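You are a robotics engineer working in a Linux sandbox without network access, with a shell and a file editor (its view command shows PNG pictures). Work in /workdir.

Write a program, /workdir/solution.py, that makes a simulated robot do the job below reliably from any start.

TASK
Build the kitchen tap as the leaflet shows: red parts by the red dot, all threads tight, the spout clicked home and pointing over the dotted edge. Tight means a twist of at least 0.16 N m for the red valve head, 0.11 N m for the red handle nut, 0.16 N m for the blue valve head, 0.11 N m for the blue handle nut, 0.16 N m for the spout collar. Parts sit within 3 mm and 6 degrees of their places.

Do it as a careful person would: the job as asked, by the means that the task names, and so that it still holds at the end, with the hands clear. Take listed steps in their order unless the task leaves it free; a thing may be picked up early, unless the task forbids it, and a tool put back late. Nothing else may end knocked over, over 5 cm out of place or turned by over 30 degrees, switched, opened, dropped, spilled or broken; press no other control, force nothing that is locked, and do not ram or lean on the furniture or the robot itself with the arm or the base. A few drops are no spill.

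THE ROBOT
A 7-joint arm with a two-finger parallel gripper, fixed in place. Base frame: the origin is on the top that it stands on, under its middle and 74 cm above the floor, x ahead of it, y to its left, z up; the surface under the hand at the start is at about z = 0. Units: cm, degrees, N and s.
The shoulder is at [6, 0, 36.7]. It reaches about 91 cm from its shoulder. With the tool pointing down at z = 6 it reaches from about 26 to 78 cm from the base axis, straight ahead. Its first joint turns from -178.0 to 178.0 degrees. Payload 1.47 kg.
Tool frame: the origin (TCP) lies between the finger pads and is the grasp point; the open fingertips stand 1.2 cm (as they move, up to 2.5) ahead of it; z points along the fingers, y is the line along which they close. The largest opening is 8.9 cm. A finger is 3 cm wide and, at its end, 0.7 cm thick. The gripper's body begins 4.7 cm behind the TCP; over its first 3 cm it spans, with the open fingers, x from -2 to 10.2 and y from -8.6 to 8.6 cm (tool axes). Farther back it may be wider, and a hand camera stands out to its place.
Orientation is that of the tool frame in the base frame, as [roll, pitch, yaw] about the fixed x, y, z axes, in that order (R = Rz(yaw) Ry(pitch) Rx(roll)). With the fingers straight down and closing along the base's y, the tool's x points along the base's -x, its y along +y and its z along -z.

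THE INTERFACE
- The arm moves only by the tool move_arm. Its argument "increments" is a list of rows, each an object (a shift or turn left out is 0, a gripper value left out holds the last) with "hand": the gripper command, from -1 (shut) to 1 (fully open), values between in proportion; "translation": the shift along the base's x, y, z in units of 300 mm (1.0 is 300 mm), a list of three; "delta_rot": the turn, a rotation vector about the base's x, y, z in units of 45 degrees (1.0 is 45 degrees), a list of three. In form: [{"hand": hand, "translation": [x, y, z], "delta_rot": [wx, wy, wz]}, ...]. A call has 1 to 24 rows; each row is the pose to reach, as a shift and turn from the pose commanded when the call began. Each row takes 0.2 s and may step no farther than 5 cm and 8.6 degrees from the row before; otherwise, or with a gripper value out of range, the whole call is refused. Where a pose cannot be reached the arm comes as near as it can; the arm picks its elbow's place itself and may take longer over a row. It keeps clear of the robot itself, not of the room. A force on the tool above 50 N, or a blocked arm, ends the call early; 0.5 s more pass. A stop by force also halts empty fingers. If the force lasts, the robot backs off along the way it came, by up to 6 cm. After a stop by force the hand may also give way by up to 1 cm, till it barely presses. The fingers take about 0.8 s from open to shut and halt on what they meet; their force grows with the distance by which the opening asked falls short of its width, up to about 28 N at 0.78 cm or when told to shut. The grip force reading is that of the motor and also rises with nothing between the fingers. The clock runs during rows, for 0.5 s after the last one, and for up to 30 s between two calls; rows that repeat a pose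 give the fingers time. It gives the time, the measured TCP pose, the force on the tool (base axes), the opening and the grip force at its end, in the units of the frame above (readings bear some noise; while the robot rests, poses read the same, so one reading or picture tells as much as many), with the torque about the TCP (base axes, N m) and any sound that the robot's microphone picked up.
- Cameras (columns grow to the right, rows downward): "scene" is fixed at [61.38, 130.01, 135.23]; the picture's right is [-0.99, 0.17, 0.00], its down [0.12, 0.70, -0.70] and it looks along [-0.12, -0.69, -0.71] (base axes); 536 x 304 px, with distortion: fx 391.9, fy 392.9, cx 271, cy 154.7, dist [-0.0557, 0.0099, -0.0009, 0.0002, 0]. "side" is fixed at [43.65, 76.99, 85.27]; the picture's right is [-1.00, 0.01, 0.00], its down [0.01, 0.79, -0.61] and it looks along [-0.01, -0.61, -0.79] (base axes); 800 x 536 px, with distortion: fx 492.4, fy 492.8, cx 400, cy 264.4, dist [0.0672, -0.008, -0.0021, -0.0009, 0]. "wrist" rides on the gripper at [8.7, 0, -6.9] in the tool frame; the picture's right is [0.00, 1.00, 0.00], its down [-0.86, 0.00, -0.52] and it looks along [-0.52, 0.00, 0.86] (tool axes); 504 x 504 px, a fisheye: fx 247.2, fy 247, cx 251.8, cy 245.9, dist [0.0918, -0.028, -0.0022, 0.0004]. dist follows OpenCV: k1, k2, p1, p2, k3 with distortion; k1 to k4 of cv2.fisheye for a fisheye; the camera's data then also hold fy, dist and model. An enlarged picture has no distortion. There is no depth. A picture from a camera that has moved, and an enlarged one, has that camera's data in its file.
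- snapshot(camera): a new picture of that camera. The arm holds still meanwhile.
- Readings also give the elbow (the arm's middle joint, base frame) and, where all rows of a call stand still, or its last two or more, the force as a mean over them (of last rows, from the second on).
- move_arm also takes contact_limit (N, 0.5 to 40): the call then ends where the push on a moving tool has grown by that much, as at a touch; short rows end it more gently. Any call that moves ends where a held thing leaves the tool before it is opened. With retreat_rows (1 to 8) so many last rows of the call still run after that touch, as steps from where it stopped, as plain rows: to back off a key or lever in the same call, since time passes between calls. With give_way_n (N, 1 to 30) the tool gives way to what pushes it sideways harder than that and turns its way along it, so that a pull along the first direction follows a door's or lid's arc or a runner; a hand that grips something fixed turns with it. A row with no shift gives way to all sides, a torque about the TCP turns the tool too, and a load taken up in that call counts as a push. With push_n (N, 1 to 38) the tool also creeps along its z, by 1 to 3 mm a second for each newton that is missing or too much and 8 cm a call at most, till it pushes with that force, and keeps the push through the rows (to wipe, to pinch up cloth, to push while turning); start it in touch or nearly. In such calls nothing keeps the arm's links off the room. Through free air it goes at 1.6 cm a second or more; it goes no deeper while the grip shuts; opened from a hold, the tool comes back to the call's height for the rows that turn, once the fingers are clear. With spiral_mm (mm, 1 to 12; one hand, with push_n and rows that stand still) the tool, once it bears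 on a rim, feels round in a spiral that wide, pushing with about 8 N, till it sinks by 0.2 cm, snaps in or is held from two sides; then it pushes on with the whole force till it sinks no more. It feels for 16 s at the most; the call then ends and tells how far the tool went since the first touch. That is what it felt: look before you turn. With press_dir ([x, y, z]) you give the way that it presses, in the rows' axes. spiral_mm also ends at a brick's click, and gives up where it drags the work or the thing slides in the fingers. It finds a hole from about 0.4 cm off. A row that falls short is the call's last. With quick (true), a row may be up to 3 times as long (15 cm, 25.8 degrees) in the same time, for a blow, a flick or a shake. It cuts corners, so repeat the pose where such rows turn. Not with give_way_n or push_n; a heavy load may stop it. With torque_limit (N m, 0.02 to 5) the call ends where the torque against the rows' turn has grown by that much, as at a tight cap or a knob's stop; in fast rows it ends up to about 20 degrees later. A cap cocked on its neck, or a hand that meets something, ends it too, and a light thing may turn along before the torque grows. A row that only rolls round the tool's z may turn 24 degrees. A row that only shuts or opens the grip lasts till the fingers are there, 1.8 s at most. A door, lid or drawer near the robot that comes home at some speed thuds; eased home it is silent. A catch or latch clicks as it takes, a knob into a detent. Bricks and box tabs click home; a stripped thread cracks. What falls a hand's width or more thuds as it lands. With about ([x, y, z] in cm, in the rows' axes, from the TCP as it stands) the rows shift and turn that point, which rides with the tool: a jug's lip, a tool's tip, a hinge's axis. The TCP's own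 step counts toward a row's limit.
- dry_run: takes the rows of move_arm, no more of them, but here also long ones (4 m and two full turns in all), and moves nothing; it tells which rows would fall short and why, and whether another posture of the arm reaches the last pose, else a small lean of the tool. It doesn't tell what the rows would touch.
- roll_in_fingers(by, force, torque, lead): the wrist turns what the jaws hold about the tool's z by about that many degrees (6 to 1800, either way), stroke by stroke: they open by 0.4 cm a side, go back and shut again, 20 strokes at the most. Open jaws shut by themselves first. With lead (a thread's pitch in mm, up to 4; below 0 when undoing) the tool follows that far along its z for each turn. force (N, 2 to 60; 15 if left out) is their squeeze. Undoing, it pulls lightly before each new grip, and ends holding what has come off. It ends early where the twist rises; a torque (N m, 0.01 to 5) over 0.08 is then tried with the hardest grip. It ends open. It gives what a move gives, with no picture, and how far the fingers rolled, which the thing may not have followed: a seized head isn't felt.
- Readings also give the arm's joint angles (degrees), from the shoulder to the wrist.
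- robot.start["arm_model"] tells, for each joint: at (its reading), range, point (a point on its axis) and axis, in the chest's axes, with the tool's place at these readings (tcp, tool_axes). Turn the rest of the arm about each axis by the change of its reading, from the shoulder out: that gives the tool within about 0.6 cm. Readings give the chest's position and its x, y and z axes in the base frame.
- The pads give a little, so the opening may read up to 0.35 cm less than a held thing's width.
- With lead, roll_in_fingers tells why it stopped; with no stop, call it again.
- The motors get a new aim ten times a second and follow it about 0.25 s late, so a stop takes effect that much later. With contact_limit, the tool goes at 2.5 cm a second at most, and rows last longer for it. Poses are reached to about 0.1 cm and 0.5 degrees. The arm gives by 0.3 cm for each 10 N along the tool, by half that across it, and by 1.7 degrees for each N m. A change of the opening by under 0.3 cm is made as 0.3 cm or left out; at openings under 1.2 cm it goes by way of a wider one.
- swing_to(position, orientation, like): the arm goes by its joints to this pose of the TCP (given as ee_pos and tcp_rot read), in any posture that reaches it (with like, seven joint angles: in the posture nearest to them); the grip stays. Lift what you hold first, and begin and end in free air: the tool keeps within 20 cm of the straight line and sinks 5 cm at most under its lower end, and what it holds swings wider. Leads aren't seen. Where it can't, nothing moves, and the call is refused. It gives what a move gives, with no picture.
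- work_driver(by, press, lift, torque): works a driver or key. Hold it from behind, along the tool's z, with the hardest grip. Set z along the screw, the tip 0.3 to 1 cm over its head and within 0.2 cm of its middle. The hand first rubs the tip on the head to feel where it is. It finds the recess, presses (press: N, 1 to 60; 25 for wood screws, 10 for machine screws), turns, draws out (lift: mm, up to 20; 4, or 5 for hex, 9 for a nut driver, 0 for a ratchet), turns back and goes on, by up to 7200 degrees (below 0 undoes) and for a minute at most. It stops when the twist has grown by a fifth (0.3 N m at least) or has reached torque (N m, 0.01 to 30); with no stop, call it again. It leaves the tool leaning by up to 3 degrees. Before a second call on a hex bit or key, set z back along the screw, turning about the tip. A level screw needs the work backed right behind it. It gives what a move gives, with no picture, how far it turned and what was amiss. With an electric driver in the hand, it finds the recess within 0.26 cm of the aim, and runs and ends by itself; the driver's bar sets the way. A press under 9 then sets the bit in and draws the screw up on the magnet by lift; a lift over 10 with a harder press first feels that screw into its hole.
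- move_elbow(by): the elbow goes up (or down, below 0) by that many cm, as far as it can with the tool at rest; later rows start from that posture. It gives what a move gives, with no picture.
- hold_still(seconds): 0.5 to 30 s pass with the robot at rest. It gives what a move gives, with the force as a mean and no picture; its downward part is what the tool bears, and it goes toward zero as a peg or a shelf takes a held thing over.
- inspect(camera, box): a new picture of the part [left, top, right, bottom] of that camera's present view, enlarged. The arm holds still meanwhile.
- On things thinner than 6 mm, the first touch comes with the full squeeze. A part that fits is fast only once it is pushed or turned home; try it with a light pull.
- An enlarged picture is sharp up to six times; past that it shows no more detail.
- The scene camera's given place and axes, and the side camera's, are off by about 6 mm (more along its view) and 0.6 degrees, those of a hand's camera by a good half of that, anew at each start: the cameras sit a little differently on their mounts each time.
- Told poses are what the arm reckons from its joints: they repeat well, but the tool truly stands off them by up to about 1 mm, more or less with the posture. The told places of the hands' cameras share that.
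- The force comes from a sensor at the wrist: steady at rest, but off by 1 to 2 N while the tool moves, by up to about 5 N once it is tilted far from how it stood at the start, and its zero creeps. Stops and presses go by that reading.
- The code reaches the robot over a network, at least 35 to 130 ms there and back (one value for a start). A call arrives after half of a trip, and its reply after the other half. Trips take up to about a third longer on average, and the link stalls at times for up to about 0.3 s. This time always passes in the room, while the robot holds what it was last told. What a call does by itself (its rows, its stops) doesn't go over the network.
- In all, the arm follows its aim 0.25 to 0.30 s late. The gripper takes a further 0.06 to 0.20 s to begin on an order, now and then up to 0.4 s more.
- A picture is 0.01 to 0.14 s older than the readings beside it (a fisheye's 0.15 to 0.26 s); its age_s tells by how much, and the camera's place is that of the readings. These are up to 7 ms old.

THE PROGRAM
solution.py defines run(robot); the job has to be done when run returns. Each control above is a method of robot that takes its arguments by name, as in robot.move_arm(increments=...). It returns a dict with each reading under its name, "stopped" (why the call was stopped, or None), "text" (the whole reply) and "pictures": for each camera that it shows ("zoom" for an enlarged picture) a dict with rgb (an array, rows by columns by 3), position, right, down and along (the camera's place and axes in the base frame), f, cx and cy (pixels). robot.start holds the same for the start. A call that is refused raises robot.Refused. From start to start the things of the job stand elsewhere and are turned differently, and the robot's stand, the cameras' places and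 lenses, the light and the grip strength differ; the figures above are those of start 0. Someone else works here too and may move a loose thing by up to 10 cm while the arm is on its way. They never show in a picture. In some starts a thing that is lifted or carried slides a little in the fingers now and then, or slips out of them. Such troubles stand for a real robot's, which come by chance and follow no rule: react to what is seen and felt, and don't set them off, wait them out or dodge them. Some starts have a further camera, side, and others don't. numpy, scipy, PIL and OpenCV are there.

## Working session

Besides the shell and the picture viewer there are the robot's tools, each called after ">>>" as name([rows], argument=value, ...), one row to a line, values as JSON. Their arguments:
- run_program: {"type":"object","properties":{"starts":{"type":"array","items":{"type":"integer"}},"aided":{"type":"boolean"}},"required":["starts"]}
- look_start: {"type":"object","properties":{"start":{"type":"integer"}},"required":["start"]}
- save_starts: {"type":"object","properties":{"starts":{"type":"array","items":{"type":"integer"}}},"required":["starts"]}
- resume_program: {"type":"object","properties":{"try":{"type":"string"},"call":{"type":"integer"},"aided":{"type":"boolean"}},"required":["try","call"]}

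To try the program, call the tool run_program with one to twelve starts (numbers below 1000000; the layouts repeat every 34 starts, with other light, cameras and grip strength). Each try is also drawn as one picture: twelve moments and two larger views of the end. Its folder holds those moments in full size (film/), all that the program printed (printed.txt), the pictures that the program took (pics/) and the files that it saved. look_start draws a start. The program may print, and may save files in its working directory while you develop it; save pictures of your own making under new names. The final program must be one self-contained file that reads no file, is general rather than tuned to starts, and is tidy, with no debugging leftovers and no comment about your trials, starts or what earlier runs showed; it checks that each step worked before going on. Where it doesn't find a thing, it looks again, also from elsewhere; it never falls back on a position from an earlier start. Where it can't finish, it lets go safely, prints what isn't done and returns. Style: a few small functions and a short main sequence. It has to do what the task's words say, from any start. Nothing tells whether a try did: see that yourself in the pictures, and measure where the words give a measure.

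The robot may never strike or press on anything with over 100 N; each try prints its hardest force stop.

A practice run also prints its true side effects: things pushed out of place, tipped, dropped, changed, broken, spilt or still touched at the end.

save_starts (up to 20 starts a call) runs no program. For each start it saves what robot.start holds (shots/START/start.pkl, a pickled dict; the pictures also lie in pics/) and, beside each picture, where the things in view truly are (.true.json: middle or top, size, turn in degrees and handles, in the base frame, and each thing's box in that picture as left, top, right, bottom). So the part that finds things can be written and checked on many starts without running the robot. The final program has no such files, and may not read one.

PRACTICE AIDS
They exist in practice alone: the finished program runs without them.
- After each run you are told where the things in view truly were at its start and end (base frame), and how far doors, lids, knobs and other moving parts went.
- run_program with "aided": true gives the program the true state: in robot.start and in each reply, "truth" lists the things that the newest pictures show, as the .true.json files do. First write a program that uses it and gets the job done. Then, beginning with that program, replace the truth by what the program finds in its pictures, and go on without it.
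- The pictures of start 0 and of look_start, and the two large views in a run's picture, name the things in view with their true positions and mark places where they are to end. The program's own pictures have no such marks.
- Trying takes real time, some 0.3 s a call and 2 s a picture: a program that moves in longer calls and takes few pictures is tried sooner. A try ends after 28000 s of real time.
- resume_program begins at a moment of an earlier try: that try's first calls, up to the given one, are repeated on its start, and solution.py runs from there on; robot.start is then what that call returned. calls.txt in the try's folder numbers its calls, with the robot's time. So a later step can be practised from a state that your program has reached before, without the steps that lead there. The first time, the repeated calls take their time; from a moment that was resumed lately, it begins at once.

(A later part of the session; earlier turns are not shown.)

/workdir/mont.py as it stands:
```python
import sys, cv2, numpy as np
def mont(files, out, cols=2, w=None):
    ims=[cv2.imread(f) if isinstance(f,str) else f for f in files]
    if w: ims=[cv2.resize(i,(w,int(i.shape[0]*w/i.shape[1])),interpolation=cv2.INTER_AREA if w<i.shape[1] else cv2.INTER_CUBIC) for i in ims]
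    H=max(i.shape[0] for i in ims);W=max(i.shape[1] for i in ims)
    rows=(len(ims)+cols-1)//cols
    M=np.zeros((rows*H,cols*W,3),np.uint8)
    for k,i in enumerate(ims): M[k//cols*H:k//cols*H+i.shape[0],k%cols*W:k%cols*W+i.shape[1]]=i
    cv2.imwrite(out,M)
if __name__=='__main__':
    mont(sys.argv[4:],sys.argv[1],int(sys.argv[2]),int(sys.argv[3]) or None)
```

>>> run_program(starts=[35,37,40,42,43,54])

```text
start 35: the program ran to its end; ended at 498 s after 381 calls; force stops 0; side effects: tap swan is still touched; picture: runs/021_start35/film.png
truly, at the start (base frame, cm): chrome rosette middle [31.8, 67.2, 0.6], turned -161.0 degrees; fibre gasket middle [17.0, 57.2, 2.2], turned -90.0 degrees; chrome rosette middle [21.3, 67.6, 0.6], turned -12.0 degrees; fibre gasket middle [17.0, 49.7, 2.2], turned -90.0 degrees; chrome rosette middle [35.0, 48.4, 1.8], turned -164.0 degrees; fibre gasket middle [17.0, 42.2, 2.2], turned -90.0 degrees; valve plunger middle [23.6, 54.7, 3.1], turned -123.0 degrees; chrome shroud middle [15.5, 25.8, 2.8], turned 10.0 degrees; cross handle middle [25.0, -1.2, 2.0], turned -90.0 degrees; valve plunger middle [23.0, 47.3, 3.1], turned 29.0 degrees; chrome shroud middle [28.0, -26.5, 2.8], turned 172.0 degrees; cross handle middle [25.0, -10.2, 2.0], turned -90.0 degrees; red valve head middle [12.0, 41.4, 1.2], turned -121.0 degrees; red handle nut middle [39.4, -15.0, 0.8], turned -73.0 degrees; blue valve head middle [25.0, 40.5, 4.5], turned -90.0 degrees; blue handle nut middle [17.3, -8.2, 2.0], turned -90.0 degrees
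truly, at the end (base frame, cm): chrome rosette middle [31.8, 67.2, 0.6], turned -161.0 degrees; fibre gasket middle [17.0, 57.2, 2.2], turned -90.0 degrees; chrome rosette middle [21.3, 67.6, 0.6], turned -12.0 degrees; fibre gasket middle [17.0, 49.7, 2.2], turned -90.0 degrees; chrome rosette middle [35.0, 48.4, 1.8], turned -164.0 degrees; fibre gasket middle [17.0, 42.2, 2.2], turned -90.0 degrees; valve plunger middle [23.6, 54.7, 3.1], turned -123.0 degrees; chrome shroud middle [15.5, 25.8, 2.8], turned 10.0 degrees; cross handle middle [25.3, -1.0, 2.0], turned -87.0 degrees; valve plunger middle [23.0, 47.3, 3.1], turned 29.0 degrees; chrome shroud middle [28.0, -26.5, 2.8], turned 172.0 degrees; cross handle middle [25.3, -10.4, 2.0], turned -105.0 degrees; red valve head middle [12.0, 41.4, 1.2], turned -121.0 degrees; red handle nut middle [39.4, -15.0, 0.8], turned -73.0 degrees; blue valve head middle [25.0, 40.5, 4.5], turned -90.0 degrees; blue handle nut middle [16.4, -8.7, 2.0], turned -106.0 degrees
Trying again: the arm did not get there
The spout has slipped out
Trying again: the fingers did not close on the spout
Trying again: the fingers did not close on the spout
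Trying again: the fingers did not close on the spout
Trying again: the fingers did not close on the spout
dev limit

start 37: the program ran to its end; ended at 919 s after 1267 calls; force stops 0; side effects: none; picture: runs/021_start37/film.png
truly, at the start (base frame, cm): chrome rosette middle [50.0, 39.1, 0.6], turned -115.0 degrees; fibre gasket middle [52.5, 28.4, 2.2], turned -135.0 degrees; chrome rosette middle [69.7, 26.1, 0.6], turned -83.0 degrees; fibre gasket middle [47.2, 23.1, 2.2], turned -135.0 degrees; chrome rosette middle [53.6, 5.5, 1.8], turned -41.0 degrees; fibre gasket middle [41.9, 17.8, 2.2], turned -135.0 degrees; valve plunger middle [46.6, 17.1, 3.1], turned -110.0 degrees; chrome shroud middle [20.3, -25.4, 4.0], turned -136.0 degrees; cross handle middle [14.7, -20.4, 2.0], turned -136.0 degrees; valve plunger middle [53.3, 17.1, 3.1], turned 126.0 degrees; chrome shroud middle [18.4, -32.7, 4.0], turned -8.0 degrees; cross handle middle [8.3, -26.6, 2.0], turned -136.0 degrees; red valve head middle [37.2, 8.0, 1.3], turned -28.0 degrees; red handle nut middle [-1.8, -33.5, 2.0], turned -148.0 degrees; blue valve head middle [49.7, 11.0, 2.3], turned -2.0 degrees; spout collar middle [12.8, -43.3, 1.0], turned 20.0 degrees
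truly, at the end (base frame, cm): chrome rosette middle [50.0, 39.1, 0.6], turned -115.0 degrees; fibre gasket middle [52.5, 28.4, 2.2], turned -135.0 degrees; chrome rosette middle [69.7, 26.1, 0.6], turned -83.0 degrees; fibre gasket middle [47.2, 23.1, 2.2], turned -135.0 degrees; chrome rosette middle [53.6, 5.5, 1.8], turned -41.0 degrees; fibre gasket middle [41.9, 17.8, 2.2], turned -135.0 degrees; valve plunger middle [46.6, 17.1, 3.1], turned -110.0 degrees; chrome shroud middle [20.3, -25.4, 4.0], turned -136.0 degrees; cross handle middle [14.2, -20.4, 2.0], turned -106.0 degrees; valve plunger middle [53.3, 17.1, 3.1], turned 126.0 degrees; chrome shroud middle [18.4, -32.7, 4.0], turned -8.0 degrees; cross handle middle [8.3, -26.6, 2.0], turned -136.0 degrees; red valve head middle [37.2, 8.0, 1.3], turned -28.0 degrees; red handle nut middle [-1.9, -33.4, 2.0], turned -148.0 degrees; blue valve head middle [49.7, 11.0, 2.3], turned -2.0 degrees; blue handle nut middle [4.3, -19.7, 2.0], turned -136.0 degrees
Trying again: the arm did not get there
The spout has slipped out
Trying again: the boards, the leaflet and the spout are not all to be seen
Looking for the spout again
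Trying again: the boards, the leaflet and the spout are not all to be seen
Looking for the spout again
Trying again: the boards, the leaflet and the spout are not all to be seen
Looking for the spout again
Trying again: the boards, the leaflet and the spout are not all to be seen
dev limit

start 40: the program ran to its end; ended at 952 s after 835 calls; force stops 0; side effects: none; picture: runs/021_start40/film.png
truly, at the start (base frame, cm): chrome rosette middle [23.9, 60.1, 1.8], turned -104.0 degrees; fibre gasket middle [17.0, 57.2, 2.2], turned -90.0 degrees; chrome rosette middle [32.7, 54.7, 1.8], turned 167.0 degrees; fibre gasket middle [17.0, 49.7, 2.2], turned -90.0 degrees; chrome rosette middle [33.0, 41.2, 1.8], turned -90.0 degrees; fibre gasket middle [17.0, 42.2, 2.2], turned -90.0 degrees; valve plunger middle [24.3, 54.0, 3.1], turned 52.0 degrees; chrome shroud middle [41.7, -7.6, 2.8], turned 167.0 degrees; cross handle middle [25.0, -1.2, 2.0], turned -90.0 degrees; valve plunger middle [21.3, 45.4, 3.1], turned -80.0 degrees; chrome shroud middle [34.2, -2.9, 4.0], turned 42.0 degrees; cross handle middle [25.0, -10.2, 2.0], turned -90.0 degrees; red valve head middle [12.9, 65.8, 1.3], turned 11.0 degrees; red handle nut middle [19.5, 28.0, 0.8], turned -160.0 degrees; blue valve head middle [23.0, 40.2, 2.3], turned 76.0 degrees; blue handle nut middle [17.3, -8.2, 2.0], turned -90.0 degrees
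truly, at the end (base frame, cm): chrome rosette middle [23.9, 60.1, 1.8], turned -104.0 degrees; fibre gasket middle [17.0, 57.2, 2.2], turned -90.0 degrees; chrome rosette middle [32.7, 54.7, 1.8], turned 168.0 degrees; fibre gasket middle [17.0, 49.7, 2.2], turned -90.0 degrees; chrome rosette middle [33.0, 41.2, 1.8], turned -90.0 degrees; fibre gasket middle [17.0, 42.2, 2.2], turned -90.0 degrees; valve plunger middle [24.0, 54.1, 3.1], turned 52.0 degrees; chrome shroud middle [41.7, -7.6, 2.8], turned 167.0 degrees; cross handle middle [25.0, -1.2, 2.0], turned -90.0 degrees; valve plunger middle [21.3, 45.4, 3.1], turned -80.0 degrees; chrome shroud middle [34.2, -2.9, 4.0], turned 41.0 degrees; cross handle middle [25.0, -10.2, 2.0], turned -90.0 degrees; red valve head middle [12.9, 65.8, 1.3], turned 11.0 degrees; red handle nut middle [17.4, 29.3, 0.8], turned -168.0 degrees; blue valve head middle [23.0, 40.2, 2.3], turned 76.0 degrees; blue handle nut middle [17.3, -8.2, 2.0], turned -90.0 degrees
Trying again: the arm did not get there
The spout has slipped out
Trying again: the hand does not get at the spout
Trying again: the arm did not get there
The spout has slipped out
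Looking for the spout again
Looking for the spout again
BUILT

start 42: the program ran to its end; ended at 715 s after 667 calls; force stops 0; side effects: none; picture: runs/021_start42/film.png
truly, at the start (base frame, cm): chrome rosette middle [57.8, 13.3, 1.8], turned -95.0 degrees; fibre gasket middle [52.5, 28.4, 2.2], turned -135.0 degrees; chrome rosette middle [66.7, 27.3, 0.6], turned -28.0 degrees; fibre gasket middle [47.2, 23.1, 2.2], turned -135.0 degrees; chrome rosette middle [29.3, 3.4, 0.6], turned -109.0 degrees; fibre gasket middle [41.9, 17.8, 2.2], turned -135.0 degrees; valve plunger middle [52.6, 22.6, 3.1], turned -5.0 degrees; chrome shroud middle [36.6, -21.8, 2.8], turned -149.0 degrees; cross handle middle [16.8, -18.5, 2.0], turned -135.0 degrees; valve plunger middle [50.6, 15.2, 3.1], turned -135.0 degrees; chrome shroud middle [-3.6, -31.6, 2.8], turned 13.0 degrees; cross handle middle [10.5, -24.9, 2.0], turned -135.0 degrees; red valve head middle [35.1, 15.1, 1.1], turned -30.0 degrees; red handle nut middle [25.0, -34.9, 0.8], turned 162.0 degrees; blue valve head middle [46.3, 11.0, 4.5], turned -135.0 degrees; blue handle nut middle [6.4, -18.0, 2.0], turned -135.0 degrees
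truly, at the end (base frame, cm): chrome rosette middle [57.8, 13.3, 1.8], turned -95.0 degrees; fibre gasket middle [52.5, 28.4, 2.2], turned -135.0 degrees; chrome rosette middle [66.7, 27.3, 0.6], turned -28.0 degrees; fibre gasket middle [47.2, 23.1, 2.2], turned -135.0 degrees; chrome rosette middle [29.3, 3.4, 0.6], turned -109.0 degrees; fibre gasket middle [41.9, 17.8, 2.2], turned -135.0 degrees; valve plunger middle [52.6, 22.6, 3.1], turned -5.0 degrees; chrome shroud middle [36.6, -21.8, 2.8], turned -149.0 degrees; cross handle middle [16.8, -18.5, 2.0], turned -135.0 degrees; valve plunger middle [50.6, 15.2, 3.1], turned -135.0 degrees; chrome shroud middle [-5.0, -33.1, 2.8], turned 16.0 degrees; cross handle middle [10.5, -24.9, 2.0], turned -135.0 degrees; red valve head middle [35.1, 15.1, 1.1], turned -30.0 degrees; red handle nut middle [25.0, -34.9, 0.8], turned 162.0 degrees; blue valve head middle [46.3, 11.0, 4.5], turned -135.0 degrees; blue handle nut middle [6.4, -18.0, 2.0], turned -135.0 degrees
Trying again: the arm did not get there
The spout has slipped out
Trying again: the fingers did not close on the spout
Trying again: the hand does not get at the spout
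Looking for the spout again
BUILT

start 43: the program ran to its end; ended at 419 s after 318 calls; force stops 0; side effects: none; picture: runs/021_start43/film.png
truly, at the start (base frame, cm): chrome rosette middle [74.4, 22.3, 0.6], turned -25.0 degrees; fibre gasket middle [52.5, 28.4, 2.2], turned -135.0 degrees; chrome rosette middle [66.5, 28.2, 0.6], turned -10.0 degrees; fibre gasket middle [47.2, 23.1, 2.2], turned -135.0 degrees; chrome rosette middle [33.2, 10.3, 0.6], turned 139.0 degrees; fibre gasket middle [41.9, 17.8, 2.2], turned -135.0 degrees; valve plunger middle [53.5, 20.7, 3.1], turned 28.0 degrees; chrome shroud middle [30.4, -28.7, 2.8], turned -125.0 degrees; cross handle middle [16.8, -18.5, 2.0], turned -135.0 degrees; valve plunger middle [48.4, 19.1, 3.1], turned -132.0 degrees; chrome shroud middle [17.2, -28.8, 4.0], turned -135.0 degrees; cross handle middle [10.5, -24.9, 2.0], turned -135.0 degrees; red valve head middle [61.5, 23.2, 2.3], turned 90.0 degrees; red handle nut middle [13.9, -33.4, 2.0], turned -129.0 degrees; blue valve head middle [46.3, 11.0, 4.5], turned -135.0 degrees; spout collar middle [4.5, -43.0, 1.0], turned -128.0 degrees
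truly, at the end (base frame, cm): chrome rosette middle [74.4, 22.3, 0.6], turned -25.0 degrees; fibre gasket middle [52.5, 28.4, 2.2], turned -135.0 degrees; chrome rosette middle [66.5, 28.2, 0.6], turned -10.0 degrees; fibre gasket middle [47.2, 23.1, 2.2], turned -135.0 degrees; chrome rosette middle [33.2, 10.3, 0.6], turned 139.0 degrees; fibre gasket middle [41.9, 17.8, 2.2], turned -135.0 degrees; valve plunger middle [53.5, 20.7, 3.1], turned 28.0 degrees; chrome shroud middle [30.4, -28.7, 2.8], turned -125.0 degrees; cross handle middle [16.8, -18.5, 2.0], turned -134.0 degrees; valve plunger middle [48.4, 19.1, 3.1], turned -132.0 degrees; chrome shroud middle [17.2, -28.8, 4.0], turned -135.0 degrees; cross handle middle [10.4, -24.9, 2.0], turned -135.0 degrees; red valve head middle [61.5, 23.2, 2.3], turned 90.0 degrees; red handle nut middle [13.8, -33.4, 2.0], turned -129.0 degrees; blue valve head middle [46.3, 11.0, 4.5], turned -135.0 degrees; blue handle nut middle [6.4, -18.0, 2.0], turned -135.0 degrees
Trying again: the arm did not get there
The spout has slipped out
Trying again: the hand does not get at the spout
Trying again: the hand does not get at the spout
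dev limit

start 54: the program ran to its end; ended at 747 s after 765 calls; force stops 0; side effects: none; picture: runs/021_start54/film.png
truly, at the start (base frame, cm): chrome rosette middle [30.7, 18.0, 0.6], turned -122.0 degrees; fibre gasket middle [17.0, 7.2, 2.2], turned -90.0 degrees; chrome rosette middle [33.0, -0.3, 1.8], turned -90.0 degrees; fibre gasket middle [17.0, -0.3, 2.2], turned -90.0 degrees; chrome rosette middle [33.0, -8.8, 1.8], turned -90.0 degrees; fibre gasket middle [17.0, -7.8, 2.2], turned -90.0 degrees; valve plunger middle [25.1, -4.8, 3.1], turned -55.0 degrees; chrome shroud middle [42.0, -59.0, 2.0], turned 95.0 degrees; cross handle middle [25.0, -51.2, 2.0], turned -90.0 degrees; valve plunger middle [21.1, -0.9, 3.1], turned -89.0 degrees; chrome shroud middle [40.9, -50.9, 2.8], turned -9.0 degrees; cross handle middle [25.0, -60.2, 2.0], turned -90.0 degrees; red valve head middle [33.6, 6.0, 2.3], turned -24.0 degrees; red handle nut middle [18.1, -24.3, 0.8], turned 45.0 degrees; blue valve head middle [25.0, -9.5, 4.5], turned -90.0 degrees; blue handle nut middle [17.3, -58.2, 2.0], turned -90.0 degrees
truly, at the end (base frame, cm): chrome rosette middle [30.7, 18.0, 0.6], turned -122.0 degrees; fibre gasket middle [32.2, -30.0, 7.3], turned 162.0 degrees; chrome rosette middle [33.2, -0.4, 1.8], turned -90.0 degrees; fibre gasket middle [32.2, -39.0, 7.3], turned -61.0 degrees; chrome rosette middle [33.1, -8.9, 1.8], turned -90.0 degrees; fibre gasket middle [32.2, -21.0, 7.3], turned 14.0 degrees; valve plunger middle [32.3, -21.0, 7.9], turned -122.0 degrees; chrome shroud middle [42.0, -59.0, 2.0], turned 95.0 degrees; cross handle middle [28.5, -50.8, 2.0], turned -105.0 degrees; valve plunger middle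 [32.2, -38.9, 7.8], turned -148.0 degrees; chrome shroud middle [40.9, -50.9, 2.8], turned -9.0 degrees; cross handle middle [25.0, -60.2, 2.0], turned -90.0 degrees; red valve head middle [33.8, 5.9, 2.3], turned -24.0 degrees; red handle nut middle [18.1, -24.3, 0.8], turned 45.0 degrees; blue valve head middle [25.1, -9.5, 4.5], turned -90.0 degrees; blue handle nut middle [17.3, -58.2, 2.0], turned -90.0 degrees
Trying again: the gasket has slid in the fingers
BUILT
```

```bash
cd /workdir && cat lg.sh && for s in 35 40 42; do echo "=== $s"; sed -n '/DROP/,$p' runs/021_start$s/log.txt | grep -v "^      " | cut -c1-260 | head -70; done
```

```text
#!/bin/sh
# compact view of a log
grep -v "^      \|\[k \|^places" runs/$1/log.txt | sed -e 's/array(//g; s/\])/]/g; s/  */ /g; s/\[ /[/g; s/ \]/]/g; s/ ,/,/g; s/\b0\.\([0-9]\)/.\1/g; s/-0\.\([],  ]\)/0\1/g' -e "s/'//g" | cut -c1-${2:-200}
=== 35
DROP spout [-27.77  -7.59  25.06]
TROUBLE the arm did not get there [-6.3, -14.1, -5.3, 134.0, -4.5, 76.1, -9.9]
  swing from [-5.6, -42.1, 37.7, 135.8, 24.9, 80.6, -49.8]
  swung to [45.6, -31.1, -0.8, 136.7, -0.2, 74.5, -24.7] None
  swing from [81.4, 27.5, 26.2, 74.2, -12.1, 81.0, -18.2]
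  swung to [98.2, 25.4, 2.5, 74.5, -1.1, 80.2, -24.5] None
spout 0.18
spout 0.13
lying [0.27, 0.24, 0.24, 0.22, 0.21, 0.21]
spout 0.3
places 39 [('spout', [-15.4, 7.2, 0.9], 91, 0.3), ('rosette', [28.4, -2.7, 1.7], 0, 0.72), ('red head', [21.4, 20.2, 1.1], 107, 0.56), ('rosette', [47.6, 11.0, 0.5], 1, 0.54), ('gasket', [29.7, 15.3, 2.2], 1, 0.69), ('blue head', [20.5, 7.2, 4.3], 0, 0.48), ('
  examined spout [-15.37   7.22   0.9 ] [('spout', 0.29, 88, 1.12)]
   [k 8 ]
  last look [24.95  4.38  2.01] moved [ 0.07 -0.01  0.02] 0.19 0.44 hold [0.65 2.04 2.46] tool [17.06 15.28  4.13  4.07 12.57 -5.83] False
   [k 9 ]
  gripped 2.17 28.0 off [0.03 0.06 0.04] F [-0.1  0.2 -0.3]
TROUBLE the fingers did not close on the spout [12.4, 9.9, 5.7, 174.1, 22.6, 9.3, -14.4]
  examined spout [-15.63   7.12   2.01] [('spout', 0.35, 88, 0.15)]
   [k 11 ]
  last look [24.78  4.35  1.96] moved [-0.03  0.   -0.01] 0.22 0.52 hold [0.65 2.08 2.46] tool [16.91 15.67  4.08  4.46 11.75 -8.46] False
   [k 12 ]
  gripped 2.2 27.7 off [-0.08 -0.01  0.  ] F [ 0.1  0.5 -0.1]
TROUBLE the fingers did not close on the spout [14.0, 10.5, 7.1, 174.3, 33.2, 7.6, -19.6]
  examined spout [-15.65   7.29   1.96] [('spout', 0.29, 89, 0.07)]
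   [k 14 ]
  last look [24.69  4.33  2.03] moved [-0.07  0.01  0.03] 0.25 0.47 hold [0.65 2.02 2.47] tool [ 16.78  16.14   4.01   3.07  10.29 -10.63] False
   [k 15 ]
  gripped 2.2 27.6 off [ 0.03 -0.01 -0.01] F [ 0.1  0.7 -0.3]
TROUBLE the fingers did not close on the spout [16.5, 10.9, 8.1, 175.1, 37.4, 5.1, -18.6]
  examined spout [-15.67   7.38   2.03] [('spout', 0.34, 90, 0.08)]
   [k 17 ]
  last look [24.63  4.27  2.05] moved [ 0.01 -0.02  0.02] 0.16 0.48 hold [0.65 2.   2.47] tool [ 16.78  16.48   4.01   3.2   10.59 -14.05] False
   [k 18 ]
  gripped 2.2 28.1 off [-0.06  0.05  0.1 ] F [-0.3  0.   1. ]
TROUBLE the fingers did not close on the spout [15.7, 10.6, 8.2, 175.1, 34.2, 5.4, -12.9]
=== 40
DROP spout [-12.91  -7.32  24.66]
TROUBLE the arm did not get there [1.6, -14.2, 7.8, 134.9, 5.7, 75.6, 6.5]
  swing from [67.9, 32.6, 47.4, 73.7, -23.4, 83.4, -11.9]
  swung to [97.9, 25.4, 2.7, 74.5, -1.0, 80.1, -24.6] None
  swing from [27.8, -43.1, -39.2, 135.4, -26.2, 81.7, 1.3]
  swung to [-24.1, -31.3, -0.8, 137.0, -0.3, 74.1, -24.8] None
spout 0.2
spout 0.15
lying [0.25, 0.25, 0.25, 0.21, 0.2, 0.2]
spout 0.28
places 39 [('spout', [-3.7, 17.0, 0.5], 78, 0.28), ('rosette', [40.2, 8.3, 1.7], 0, 0.7), ('rosette', [21.3, -0.8, 1.7], 0, 0.68), ('shroud', [-22.9, -1.9, 3.9], 0, 0.63), ('rosette', [34.8, -0.5, 1.7], 0, 0.67), ('shroud', [-27.6, -9.4, 2.7], 1, 0.5), ('gaske
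  examined spout [-3.74 17.04  0.47] [('spout', 0.3, 89, 0.83)]
   [k 12 ]
TROUBLE no room
TROUBLE the hand does not get at the spout [51.4, -26.5, 28.1, 167.0, 14.8, 53.1, -11.4]
  examined spout [-4.07 17.75  0.18] [('spout', 0.28, 82, 0.37)]
   [k 14 ]
  last look [14.66 16.07 -0.04] moved [0.   0.01 0.  ] 0.11 0.16 hold [6.86 2.18 4.65] tool [ 14.3   37.09   3.18  10.87  17.18 -56.65] False
   [k 15 ]
  gripped 1.95 22.8 off [-0.03  0.06 -0.03] F [-0.5 -0.3  0.6]
    short stopped in row 6: the held thing left the tool; the commanded pose is now the measured one 
TROUBLE the arm did not get there [37.7, -8.2, -7.4, 158.4, 10.8, 47.4, 39.8]
  swing from [4.7, -7.7, -36.8, 114.9, -5.0, 71.4, 29.1]
  swung to [-33.6, -6.1, -0.5, 114.9, -0.2, 71.2, 25.1] None
spout 0.15
spout 0.18
lying [0.22, 0.21, 0.2, 0.19, 0.19, 0.19]
spout 0.35
places 39 [('spout', [-7.5, 12.6, 0.8], 82, 0.35), ('rosette', [40.2, 8.2, 1.6], 4, 0.66), ('rosette', [21.2, -0.8, 1.6], 1, 0.65), ('rosette', [34.8, -0.5, 1.6], 1, 0.64), ('shroud', [-27.7, -9.4, 2.7], 0, 0.59), ('shroud', [-22.9, -1.8, 3.9], 0, 0.55), ('gas
  examined spout [-7.51 12.64  0.81] [('spout', 0.34, 82, 0.43)]
   [k 17 ]
  last look [19.5  12.14  0.6 ] moved [-0.01  0.06  0.01] 0.14 0.18 hold [7.14 2.11 4.55] tool [ 18.52  22.99   6.88 -17.26   4.45 -21.95] False
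   [k 18 ]
  gripped 2.03 22.3 off [-0.02 -0.01 -0.07] F [-0.7 -1.1  0.6]
  set down [0.11 0.02 0.98] at [28.65  7.66  3.22] 90.28
  examined spout [28.65  7.66  3.22] [('spout', 0.1, 106, 1.4)]
   [k 20 ]
  swing from [63.7, 30.2, 39.8, 74.0, -19.5, 82.4, 11.2]
  swung to [90.0, 25.4, 1.2, 74.5, -0.5, 80.3, 0.0] None
  swing from [40.2, -37.1, -29.0, 136.6, -17.7, 77.1, 17.7]
  swung to [2.8, -31.2, 0.0, 136.9, 0.0, 74.2, 0.2] None
  swing from [-28.2, -20.8, -28.9, 126.3, -10.4, 72.7, 9.3]
  swung to [-59.5, -18.3, -1.9, 126.8, -0.6, 71.3, 0.5] None
spout 0.16
spout 0.11
lying [0.27, 0.2, 0.18, 0.18, 0.18, 0.18]
spout 0.37
places 39 [('spout', [35.7, 5.3, 1.0], 92, 0.37), ('rosette', [21.3, -0.8, 1.8], 0, 0.65), ('rosette', [34.7, -0.5, 1.7], 0, 0.62), ('shroud', [-22.9, -1.9, 3.9], 0, 0.53), ('rosette', [40.2, 8.3, 1.7], 0, 0.57), ('blue head', [20.3, 9.2, 2.3], 106, 0.51), ('s
  examined spout [35.69  5.34  1.03] [('spout', 0.37, 89, 0.19)]
   [k 22 ]
  last look [26.71 55.58  1.23] moved [-0.01 -0.06  0.01] 0.01 0.05 hold [6.75 1.98 4.69] tool [ 52.74  64.8    3.8   -0.87   1.59 -87.86] False
   [k 23 ]
  gripped 2.08 22.5 off [-0.04  0.01  0.06] F [ 0.3 -0.4  0.2]
  set down [-0.03 -0.01 -0.14] at [28.62  7.8   2.1 ] 89.78
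  examined spout [28.62  7.8   2.1 ] [('spout', 0.07, 87, 2.25)]
   [k 25 ]
  swing from [73.8, 29.8, 37.5, 73.9, -17.5, 82.1, -15.0]
  swung to [97.8, 25.6, 3.1, 74.1, -1.4, 80.4, -24.2] None
  swing from [28.1, -43.5, -39.6, 135.4, -26.3, 81.6, 1.4]
  swung to [-24.1, -31.2, -0.7, 136.9, -0.4, 74.3, -24.6] None
spout 0.24
spout 0.14
lying [0.3, 0.25, 0.25, 0.22, 0.21, 0.21]
spout 0.46
places 39 [('spout', [34.8, 6.6, 2.7], 87, 0.46), ('shroud', [-22.9, -1.9, 4.0], 0, 0.65), ('rosette', [21.2, -0.8, 1.7], 0, 0.64), ('rosette', [40.2, 8.3, 1.7], 0, 0.62), ('rosette', [34.7, -0.5, 1.7], 0, 0.59), ('plunger', [25.4, 10.9, 3.1], 0, 0.59), ('gask
  examined spout [34.77  6.6   2.73] [('spout', 0.39, 85, 0.13)]
   [k 27 ]
  last look [25.57 54.83  2.64] moved [ 0.02 -0.   -0.02] 0.41 0.44 hold [ 0.56  2.09 -1.42] tool [ 59.65  69.52   4.61  11.01 -26.52 -13.78] True
   [k 28 ]
  gripped 1.76 22.9 off [ 0.11  0.03 -0.03] F [ 0.6 -0.2 -0.1]
=== 42
DROP spout [-5.1  -3.8  24.25]
TROUBLE the arm did not get there [-73.1, -17.9, 40.5, 134.4, 15.4, 78.8, 3.9]
  swing from [-59.6, -36.8, 29.6, 136.2, 17.5, 77.4, -42.3]
  swung to [-20.8, -31.4, -0.7, 137.0, -0.5, 74.2, -24.4] None
  swing from [18.8, 28.1, 28.6, 73.7, -13.1, 81.6, -17.6]
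  swung to [38.1, 25.4, 1.4, 74.5, -0.8, 80.1, -24.6] None
spout 0.19
spout 0.1
lying [0.23, 0.21, 0.19, 0.19, 0.18, 0.17]
spout 0.31
places 39 [('spout', [-9.1, 25.1, 0.2], 83, 0.31), ('rosette', [30.3, 0.7, 1.8], 0, 0.78), ('shroud', [-44.9, 12.5, 2.7], 0, 0.55), ('shroud', [-9.8, -9.1, 2.8], 5, 0.51), ('rosette', [3.2, 13.9, 0.6], 0, 0.54), ('blue head', [20.5, 7.2, 4.6], 0, 0.48), ('gask
  examined spout [-9.09 25.14  0.16] [('spout', 0.29, 83, 0.31)]
   [k 8 ]
  last look [12.64  2.96  0.31] moved [-0.01 -0.   -0.02] 0.1 0.11 hold [6.9  2.27 4.64] tool [ 15.25  15.34   3.13 -19.47  11.8   42.25] False
   [k 9 ]
  gripped 2.13 28.3 off [ 0.    0.04 -0.07] F [-0.2  0.4  0.5]
TROUBLE the fingers did not close on the spout [21.9, 15.6, -2.0, 169.2, -63.9, 19.4, 27.2]
  examined spout [-8.92 25.33  0.31] [('spout', 0.25, 80, 0.5)]
   [k 11 ]
TROUBLE no room
TROUBLE the hand does not get at the spout [8.6, -41.0, 4.9, 177.2, 3.8, 58.8, 37.3]
  examined spout [-9.32 25.22  0.04] [('spout', 0.27, 78, 0.14)]
   [k 13 ]
  last look [12.51  2.65  0.11] moved [-0.04  0.04  0.  ] 0.27 0.29 hold [2.99 2.08 5.21] tool [11.96  5.1   3.07 -0.57 25.13  9.34] False
   [k 14 ]
  gripped 1.85 27.8 off [-0.02 -0.05 -0.01] F [ 0.  -1.   1.5]
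  set down [0.06 0.03 1.11] at [-35.68  17.     3.35] 89.92
  examined spout [-35.68  17.     3.35] [('spout', 0.16, 99, 1.3)]
   [k 16 ]
  swing from [-74.1, -31.8, 34.4, 131.9, 17.9, 75.9, 8.1]
  swung to [-32.3, -25.3, 0.5, 132.5, 0.4, 72.8, 24.7] None
  swing from [5.5, 1.4, 30.2, 106.8, -1.2, 72.0, 25.9]
  swung to [5.4, 1.6, 30.1, 106.5, -0.8, 72.3, 25.6] None
spout 0.18
spout 0.12
lying [0.24, 0.24, 0.22, 0.21, 0.21, 0.21]
spout None
  swing from [14.4, 18.5, 35.8, 88.3, -11.0, 76.6, 7.3]
  swung to [43.5, 15.9, 0.5, 87.9, 0.0, 76.4, -0.1] None
  swing from [-10.7, -39.1, -32.9, 136.4, -20.5, 78.3, 20.5]
  swung to [-52.5, -31.2, -0.7, 136.9, -0.6, 74.3, 0.5] None
  swing from [-74.9, -10.6, -30.2, 117.9, -5.3, 71.5, 4.4]
  swung to [-103.2, -9.6, -4.1, 118.7, -0.5, 70.6, 0.3] None
spout 0.17
spout 0.1
lying [0.23, 0.21, 0.2, 0.19, 0.18, 0.17]
spout 0.45
places 39 [('spout', [-43.7, 8.5, 3.3], 101, 0.45), ('rosette', [30.3, 0.7, 1.8], 0, 0.71), ('shroud', [-9.6, -9.1, 2.8], 2, 0.6), ('rosette', [46.5, 4.3, 0.5], 0, 0.54), ('shroud', [-46.8, 12.5, 2.8], 3, 0.49), ('gasket', [37.2, 15.2, 2.3], 2, 0.69), ('rosett
  examined spout [-43.73   8.46   3.26] [('spout', 0.38, 102, 0.25)]
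   [k 18 ]
    dry [-85.0, -20.6, 4.7, 159.4, 2.1, 41.6, -1.3] [ 33. -14.  18. -22.  40.  29.] row 11, 12 (row 11: the arm would meet the robot's body; short by 5.6 cm and 0.0 degrees; another posture of the arm reaches the last pose)
  last look [  0.06 -33.62   3.44] moved [-0.    0.05 -0.01] 0.48 0.35 hold [ 0.41 -1.53 -1.17] tool [ 33.77 -98.53   5.16  53.54 -22.72  87.6 ] True
   [k 19 ]
  gripped 1.77 27.8 off [0.01 0.02 0.01] F [-1.1  0.6 -0.6]
  spout in hand [ 0.21 -0.03 -0.21] 0.98
   [k 20 ]
  peck [0. 0.] height 5.99 off [ 0.03 -0.02] F [-1.4 -0.4  7. ]
  swing from [26.5, -35.7, -27.6, 136.0, -16.4, 77.3, 16.5]
  swung to [-8.8, -31.1, -0.3, 136.9, -0.1, 74.2, 0.2] None
  examined spout [-0.    0.   19.35] [('spout', 0.41, 3, 0.68)]
   [k 22 ]
  last look [36.73 -8.   19.54] moved [ 0.01 -0.    0.02] 0.09 0.04 hold [ 2.13 -0.    5.28] tool [ 30.74 -10.58  24.7   16.42   7.28 -66.79] True
   [k 23 ]
  gripped 1.72 27.6 off [-0.   -0.02 -0.01] F [0.6 0.4 0.5]
  spout in hand [-0.03 -0.05  0.02] 0.87
   [k 24 ]
  peck [0. 0.] height 5.98 off [-0.02  0.02] F [-0.8  0.9  5.8]
  push [37.03 -8.65  5.99] [-2.1  1.8 14.5] 
  push [36.97 -8.56  5.9 ] [-4.3  5.2 17.5] heard: snap
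  pulled 0.0 [ 5.2 -2.2 -6.5]
```

```bash
cd /workdir && for s in 37 43; do echo "=== $s"; sed -n '/DROP/,$p' runs/021_start$s/log.txt | grep -v "^      " | cut -c1-200 | head -40; done; grep -h "^tap " runs/021_start*/log.txt | cut -c1-200; grep -v "^      " runs/021_start54/log.txt | grep -E "peck|socket|TROUBLE|in hand|felt|==" | cut -c1-220
```

```text
=== 37
DROP spout [-20.63  -8.74  24.9 ]
TROUBLE the arm did not get there [-79.4, -9.9, 26.3, 129.4, 1.9, 75.9, -9.5]
  swing from [-58.4, -36.4, 29.3, 136.1, 16.9, 77.3, -41.6]
  swung to [-20.5, -31.3, -0.6, 137.1, -0.2, 74.0, -24.6] None
  swing from [4.9, -3.3, 25.1, 111.5, 1.5, 71.8, -26.2]
  swung to [23.2, -3.0, 7.3, 111.5, 0.4, 71.7, -25.4] None
spout 0.18
spout 0.14
lying [0.15, 0.14, 0.13, 0.13, 0.13, 0.13]
spout None
  swing from [0.1, -28.6, -25.7, 132.4, -12.6, 74.0, 36.9]
  swung to [-31.8, -25.3, 0.4, 132.7, 0.1, 72.6, 24.8] None
  swing from [-54.6, 1.3, -28.2, 106.8, 0.6, 72.0, 24.3]
  swung to [-54.6, 1.3, -28.2, 106.9, 0.6, 71.9, 24.3] None
  swing from [-69.4, 13.6, -40.2, 94.7, 9.0, 75.2, 19.0]
  swung to [-101.8, 10.8, -3.3, 94.9, 0.6, 74.5, 24.4] None
spout 0.18
spout 0.08
lying [0.24, 0.22, 0.22, 0.22, 0.19, 0.19]
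spout None
  swing from [-48.4, -36.3, 27.9, 136.4, 16.7, 76.9, -16.4]
  swung to [-12.2, -31.3, -0.4, 137.0, -0.1, 74.2, 0.2] None
  swing from [22.8, 17.5, 25.4, 87.7, -7.6, 76.7, 5.0]
  swung to [42.9, 16.1, 1.2, 87.8, -0.2, 76.2, 0.2] None
spout 0.18
spout 0.1
lying [0.18, 0.18, 0.18, 0.17, 0.17, 0.16]
spout None
TROUBLE the boards, the leaflet and the spout are not all to be seen [42.8, 16.1, 1.3, 87.8, -0.3, 76.2, 0.3]
  swing from [-26.5, -42.7, -38.4, 135.8, -25.3, 80.8, 0.4]
  swung to [-75.3, -31.3, -2.1, 137.0, -1.2, 74.1, -23.9] None
  swing from [-106.6, -35.5, -26.3, 136.4, -15.2, 76.7, -9.9]
  swung to [-135.6, -31.2, -3.7, 136.9, -1.8, 74.2, -23.2] None
spout 0.22
spout 0.14
lying [0.14, 0.13, 0.13, 0.13, 0.13, 0.13]
spout None
  swing from [-112.8, 1.4, 30.8, 106.7, -1.0, 72.2, 26.1]
  swung to [-112.7, 1.5, 30.8, 106.7, -1.0, 72.2, 26.1] None
  swing from [-100.9, -33.4, 27.4, 134.9, 15.3, 76.1, 10.0]
=== 43
DROP spout [-4.48 -2.4  24.15]
TROUBLE the arm did not get there [-71.8, -19.7, 40.6, 135.8, 16.8, 79.8, 4.3]
  swing from [-58.9, -36.8, 28.8, 136.4, 17.4, 77.3, -42.0]
  swung to [-21.9, -31.2, 0.1, 136.9, 0.1, 74.3, -25.2] None
  swing from [3.7, -3.8, 26.1, 112.0, 1.7, 71.2, -26.4]
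  swung to [19.6, -3.3, 10.7, 111.9, 0.6, 71.2, -25.4] None
spout 0.19
spout 0.16
lying [0.21, 0.16, 0.14, 0.14, 0.14, 0.14]
spout 0.33
places 39 [('spout', [-13.6, 19.6, 1.3], 92, 0.33), ('rosette', [48.4, -4.6, 0.6], 1, 0.55), ('shroud', [-28.3, -0.2, 3.9], 1, 0.49), ('shroud', [-18.8, -9.6, 2.7], 0, 0.49), ('rosette', [46.9, 5.1, 0
  examined spout [-13.61  19.64   1.35] [('spout', 0.35, 96, 0.53)]
   [k 8 ]
TROUBLE no room
TROUBLE the hand does not get at the spout [-31.6, -38.0, -18.2, 172.1, -12.1, 60.4, 9.5]
  examined spout [-13.11  19.78   1.48] [('spout', 0.35, 96, 0.02)]
   [k 10 ]
TROUBLE no room
TROUBLE the hand does not get at the spout [-31.3, -37.5, -16.3, 172.3, -10.9, 59.7, 8.5]
tap seen 0.4
tap [32.09 20.    0.  ] 89.92 0.63 6 17 mount [0.08 0.45 0.12] [ 0.13 -0.15 -0.3 ]
tap seen 0.69
tap [36.91 -8.6   0.  ] 44.88 0.59 6 16 mount [ 0.26 -0.07  0.02] [0.17 0.02 0.35]
tap seen 0.39
tap [32.17 19.99 -0.  ] 90.14 0.63 6 17 mount [-0.14  0.31 -0.41] [-0.15  0.21 -0.13]
tap seen 0.4
tap [36.85 -8.65  0.  ] 44.99 0.63 6 16 mount [ 0.08 -0.06  0.68] [-0.19 -0.    0.19]
tap seen 0.73
tap [37.   -8.67 -0.  ] 45.11 0.58 6 16 mount [ 0.05 -0.12 -0.1 ] [ 0.21  0.13 -0.37]
tap seen 0.13
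tap seen 0.16
tap seen 0.23
tap seen 0.11
tap seen 0.48
tap [ 32.16 -29.8   -0.  ] 90.08 0.56 6 17 mount [ 0.03 -0.06 -0.43] [-0.02 -0.09  0.24]
== rosette -1 clock 198.7 real 289
== rosette 0 clock 198.7 real 289
== rosette 1 clock 198.7 real 289
== plunger -1 clock 198.7 real 289
  in hand (array([-0.05, -0.06, -0.1 ]), array([ 0., -1., -0.]), 0.28) (array([-0.02, -0.06,  0.46]), array([ 1., -9., -0.]), 0.26) 
  peck [0. 0.] height 6.03 off [0.04 0.01] F [0.  0.4 6.6]
  felt plunger 5.79 off [ 0.04 -0.1 ] open 0.0
== plunger 1 clock 286.6 real 342
  in hand (array([-0.03, -0.06, -0.08]), array([ 0., -1., -0.]), 0.25) (array([-0.9 , -0.1 ,  1.08]), array([-1., 23.,  0.]), 0.37) SLID
  peck [0. 0.] height 7.87 off [ 0.05 -0.11] F [-1.8 -0.2  7.3]
  peck [0.11 0.  ] height 7.83 off [ 0.19 -0.07] F [-0.1 -0.5  7.1]
  peck [-0.09  0.06] height 7.81 off [-0.02  0.02] F [-0.8  1.1  7.2]
  peck [ 0.03 -0.1 ] height 7.84 off [ 0.18 -0.16] F [-0.6  0.   6.7]
  peck [0.03 0.1 ] height 5.85 off [-0.11  0.16] F [-3.2  1.5  1. ]
  felt plunger 5.88 off [ 0.01 -0.02] open 0.0
== gasket -1 clock 360.2 real 407
  in hand (array([ 0.02,  0.  , -0.07]), array([ 0., -1., -0.]), 0.07) (array([-0.48, -0.  ,  0.75]), array([ 0., 19., -0.]), 0.33) SLID
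  in hand (array([-0.01, -0.11,  0.09]), array([-0., -0.,  0.]), 0.57) (array([-0.9 , -0.  ,  1.06]), array([ 0., -6., -0.]), 0.31) 
  socket seen [ 0.   -0.04 -0.  ] 0.34
  peck [0. 0.] height 7.04 off [ 0.   -0.04] F [-1.   1.3  0.6]
  felt gasket 6.96 off [-0.06  0.01] open 2.77
== gasket 0 clock 452.9 real 503
  in hand (array([-0.  , -0.  ,  0.05]), array([-0.,  1.,  0.]), 0.08) (array([-0.42, -0.02, -0.1 ]), array([ 0., 26., -0.]), 0.4) SLID
TROUBLE the gasket has slid in the fingers [-44.8, 46.1, -3.0, 91.1, -0.4, 90.8, -2.9]
  in hand (array([-0.01,  0.02, -0.05]), array([ 0.,  1., -0.]), 0.39) (array([-0.82, -0.  ,  0.93]), array([-0., -0.,  0.]), 0.31) 
  in hand (array([-0.01, -0.12, -0.  ]), array([ 0.,  0., -0.]), 0.55) (array([-0.96,  0.01,  1.02]), array([-0., -3., -0.]), 0.27) 
  socket seen [ 0.  0. -0.] 0.34
  peck [0. 0.] height 7.15 off [-0.    0.02] F [-2.5  1.9  8.1]
  felt gasket 6.99 off [-0.  0.] open 2.72
== gasket 1 clock 560.5 real 629
  in hand (array([ 0.02, -0.06,  0.09]), array([ 0., -3.,  0.]), 0.59) (array([-0.09, -0.07,  0.25]), array([  0., -26.,  -0.]), 0.58) 
TROUBLE no room
TROUBLE no room
  in hand (array([ 0.03, -0.08, -0.16]), array([-0., -1., -0.]), 0.42) (array([ 0.09, -0.07, -0.22]), array([-1., -1., -0.]), 0.44) 
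  in hand (array([ 0.01, -0.08,  0.05]), array([-0., -1.,  0.]), 0.54) (array([-0.46, -0.03,  0.64]), array([-1., -1.,  0.]), 0.24) 
  socket seen [-0.    0.02 -0.  ] 0.38
  peck [0. 0.] height 7.12 off [ 0.01 -0.02] F [-3.4 -0.1  3.4]
  felt gasket 7.01 off [ 0.01 -0.08] open 2.63
== collar 0 clock 740.1 real 831
== blue head -1 clock 740.1 real 831
== red head 1 clock 740.1 real 831
== shroud -1 clock 740.1 real 831
== shroud 1 clock 740.1 real 831
== handle -1 clock 740.1 real 831
== handle 1 clock 740.1 real 831
== blue nut -1 clock 740.1 real 831
== red nut 1 clock 740.1 real 831
== spout 0 clock 740.1 real 831
== aim clock 740.1 real 831
== end clock 740.1 real 831
```

```bash
cd /workdir && ./py mont.py /tmp/m.png 6 270 $(for k in 011 012 013 014 015 016 017 018 019 020 021 022 023 024 025 026 027 028; do echo runs/021_start40/k/$k.jpg; done)
```

```text
(no output)
```

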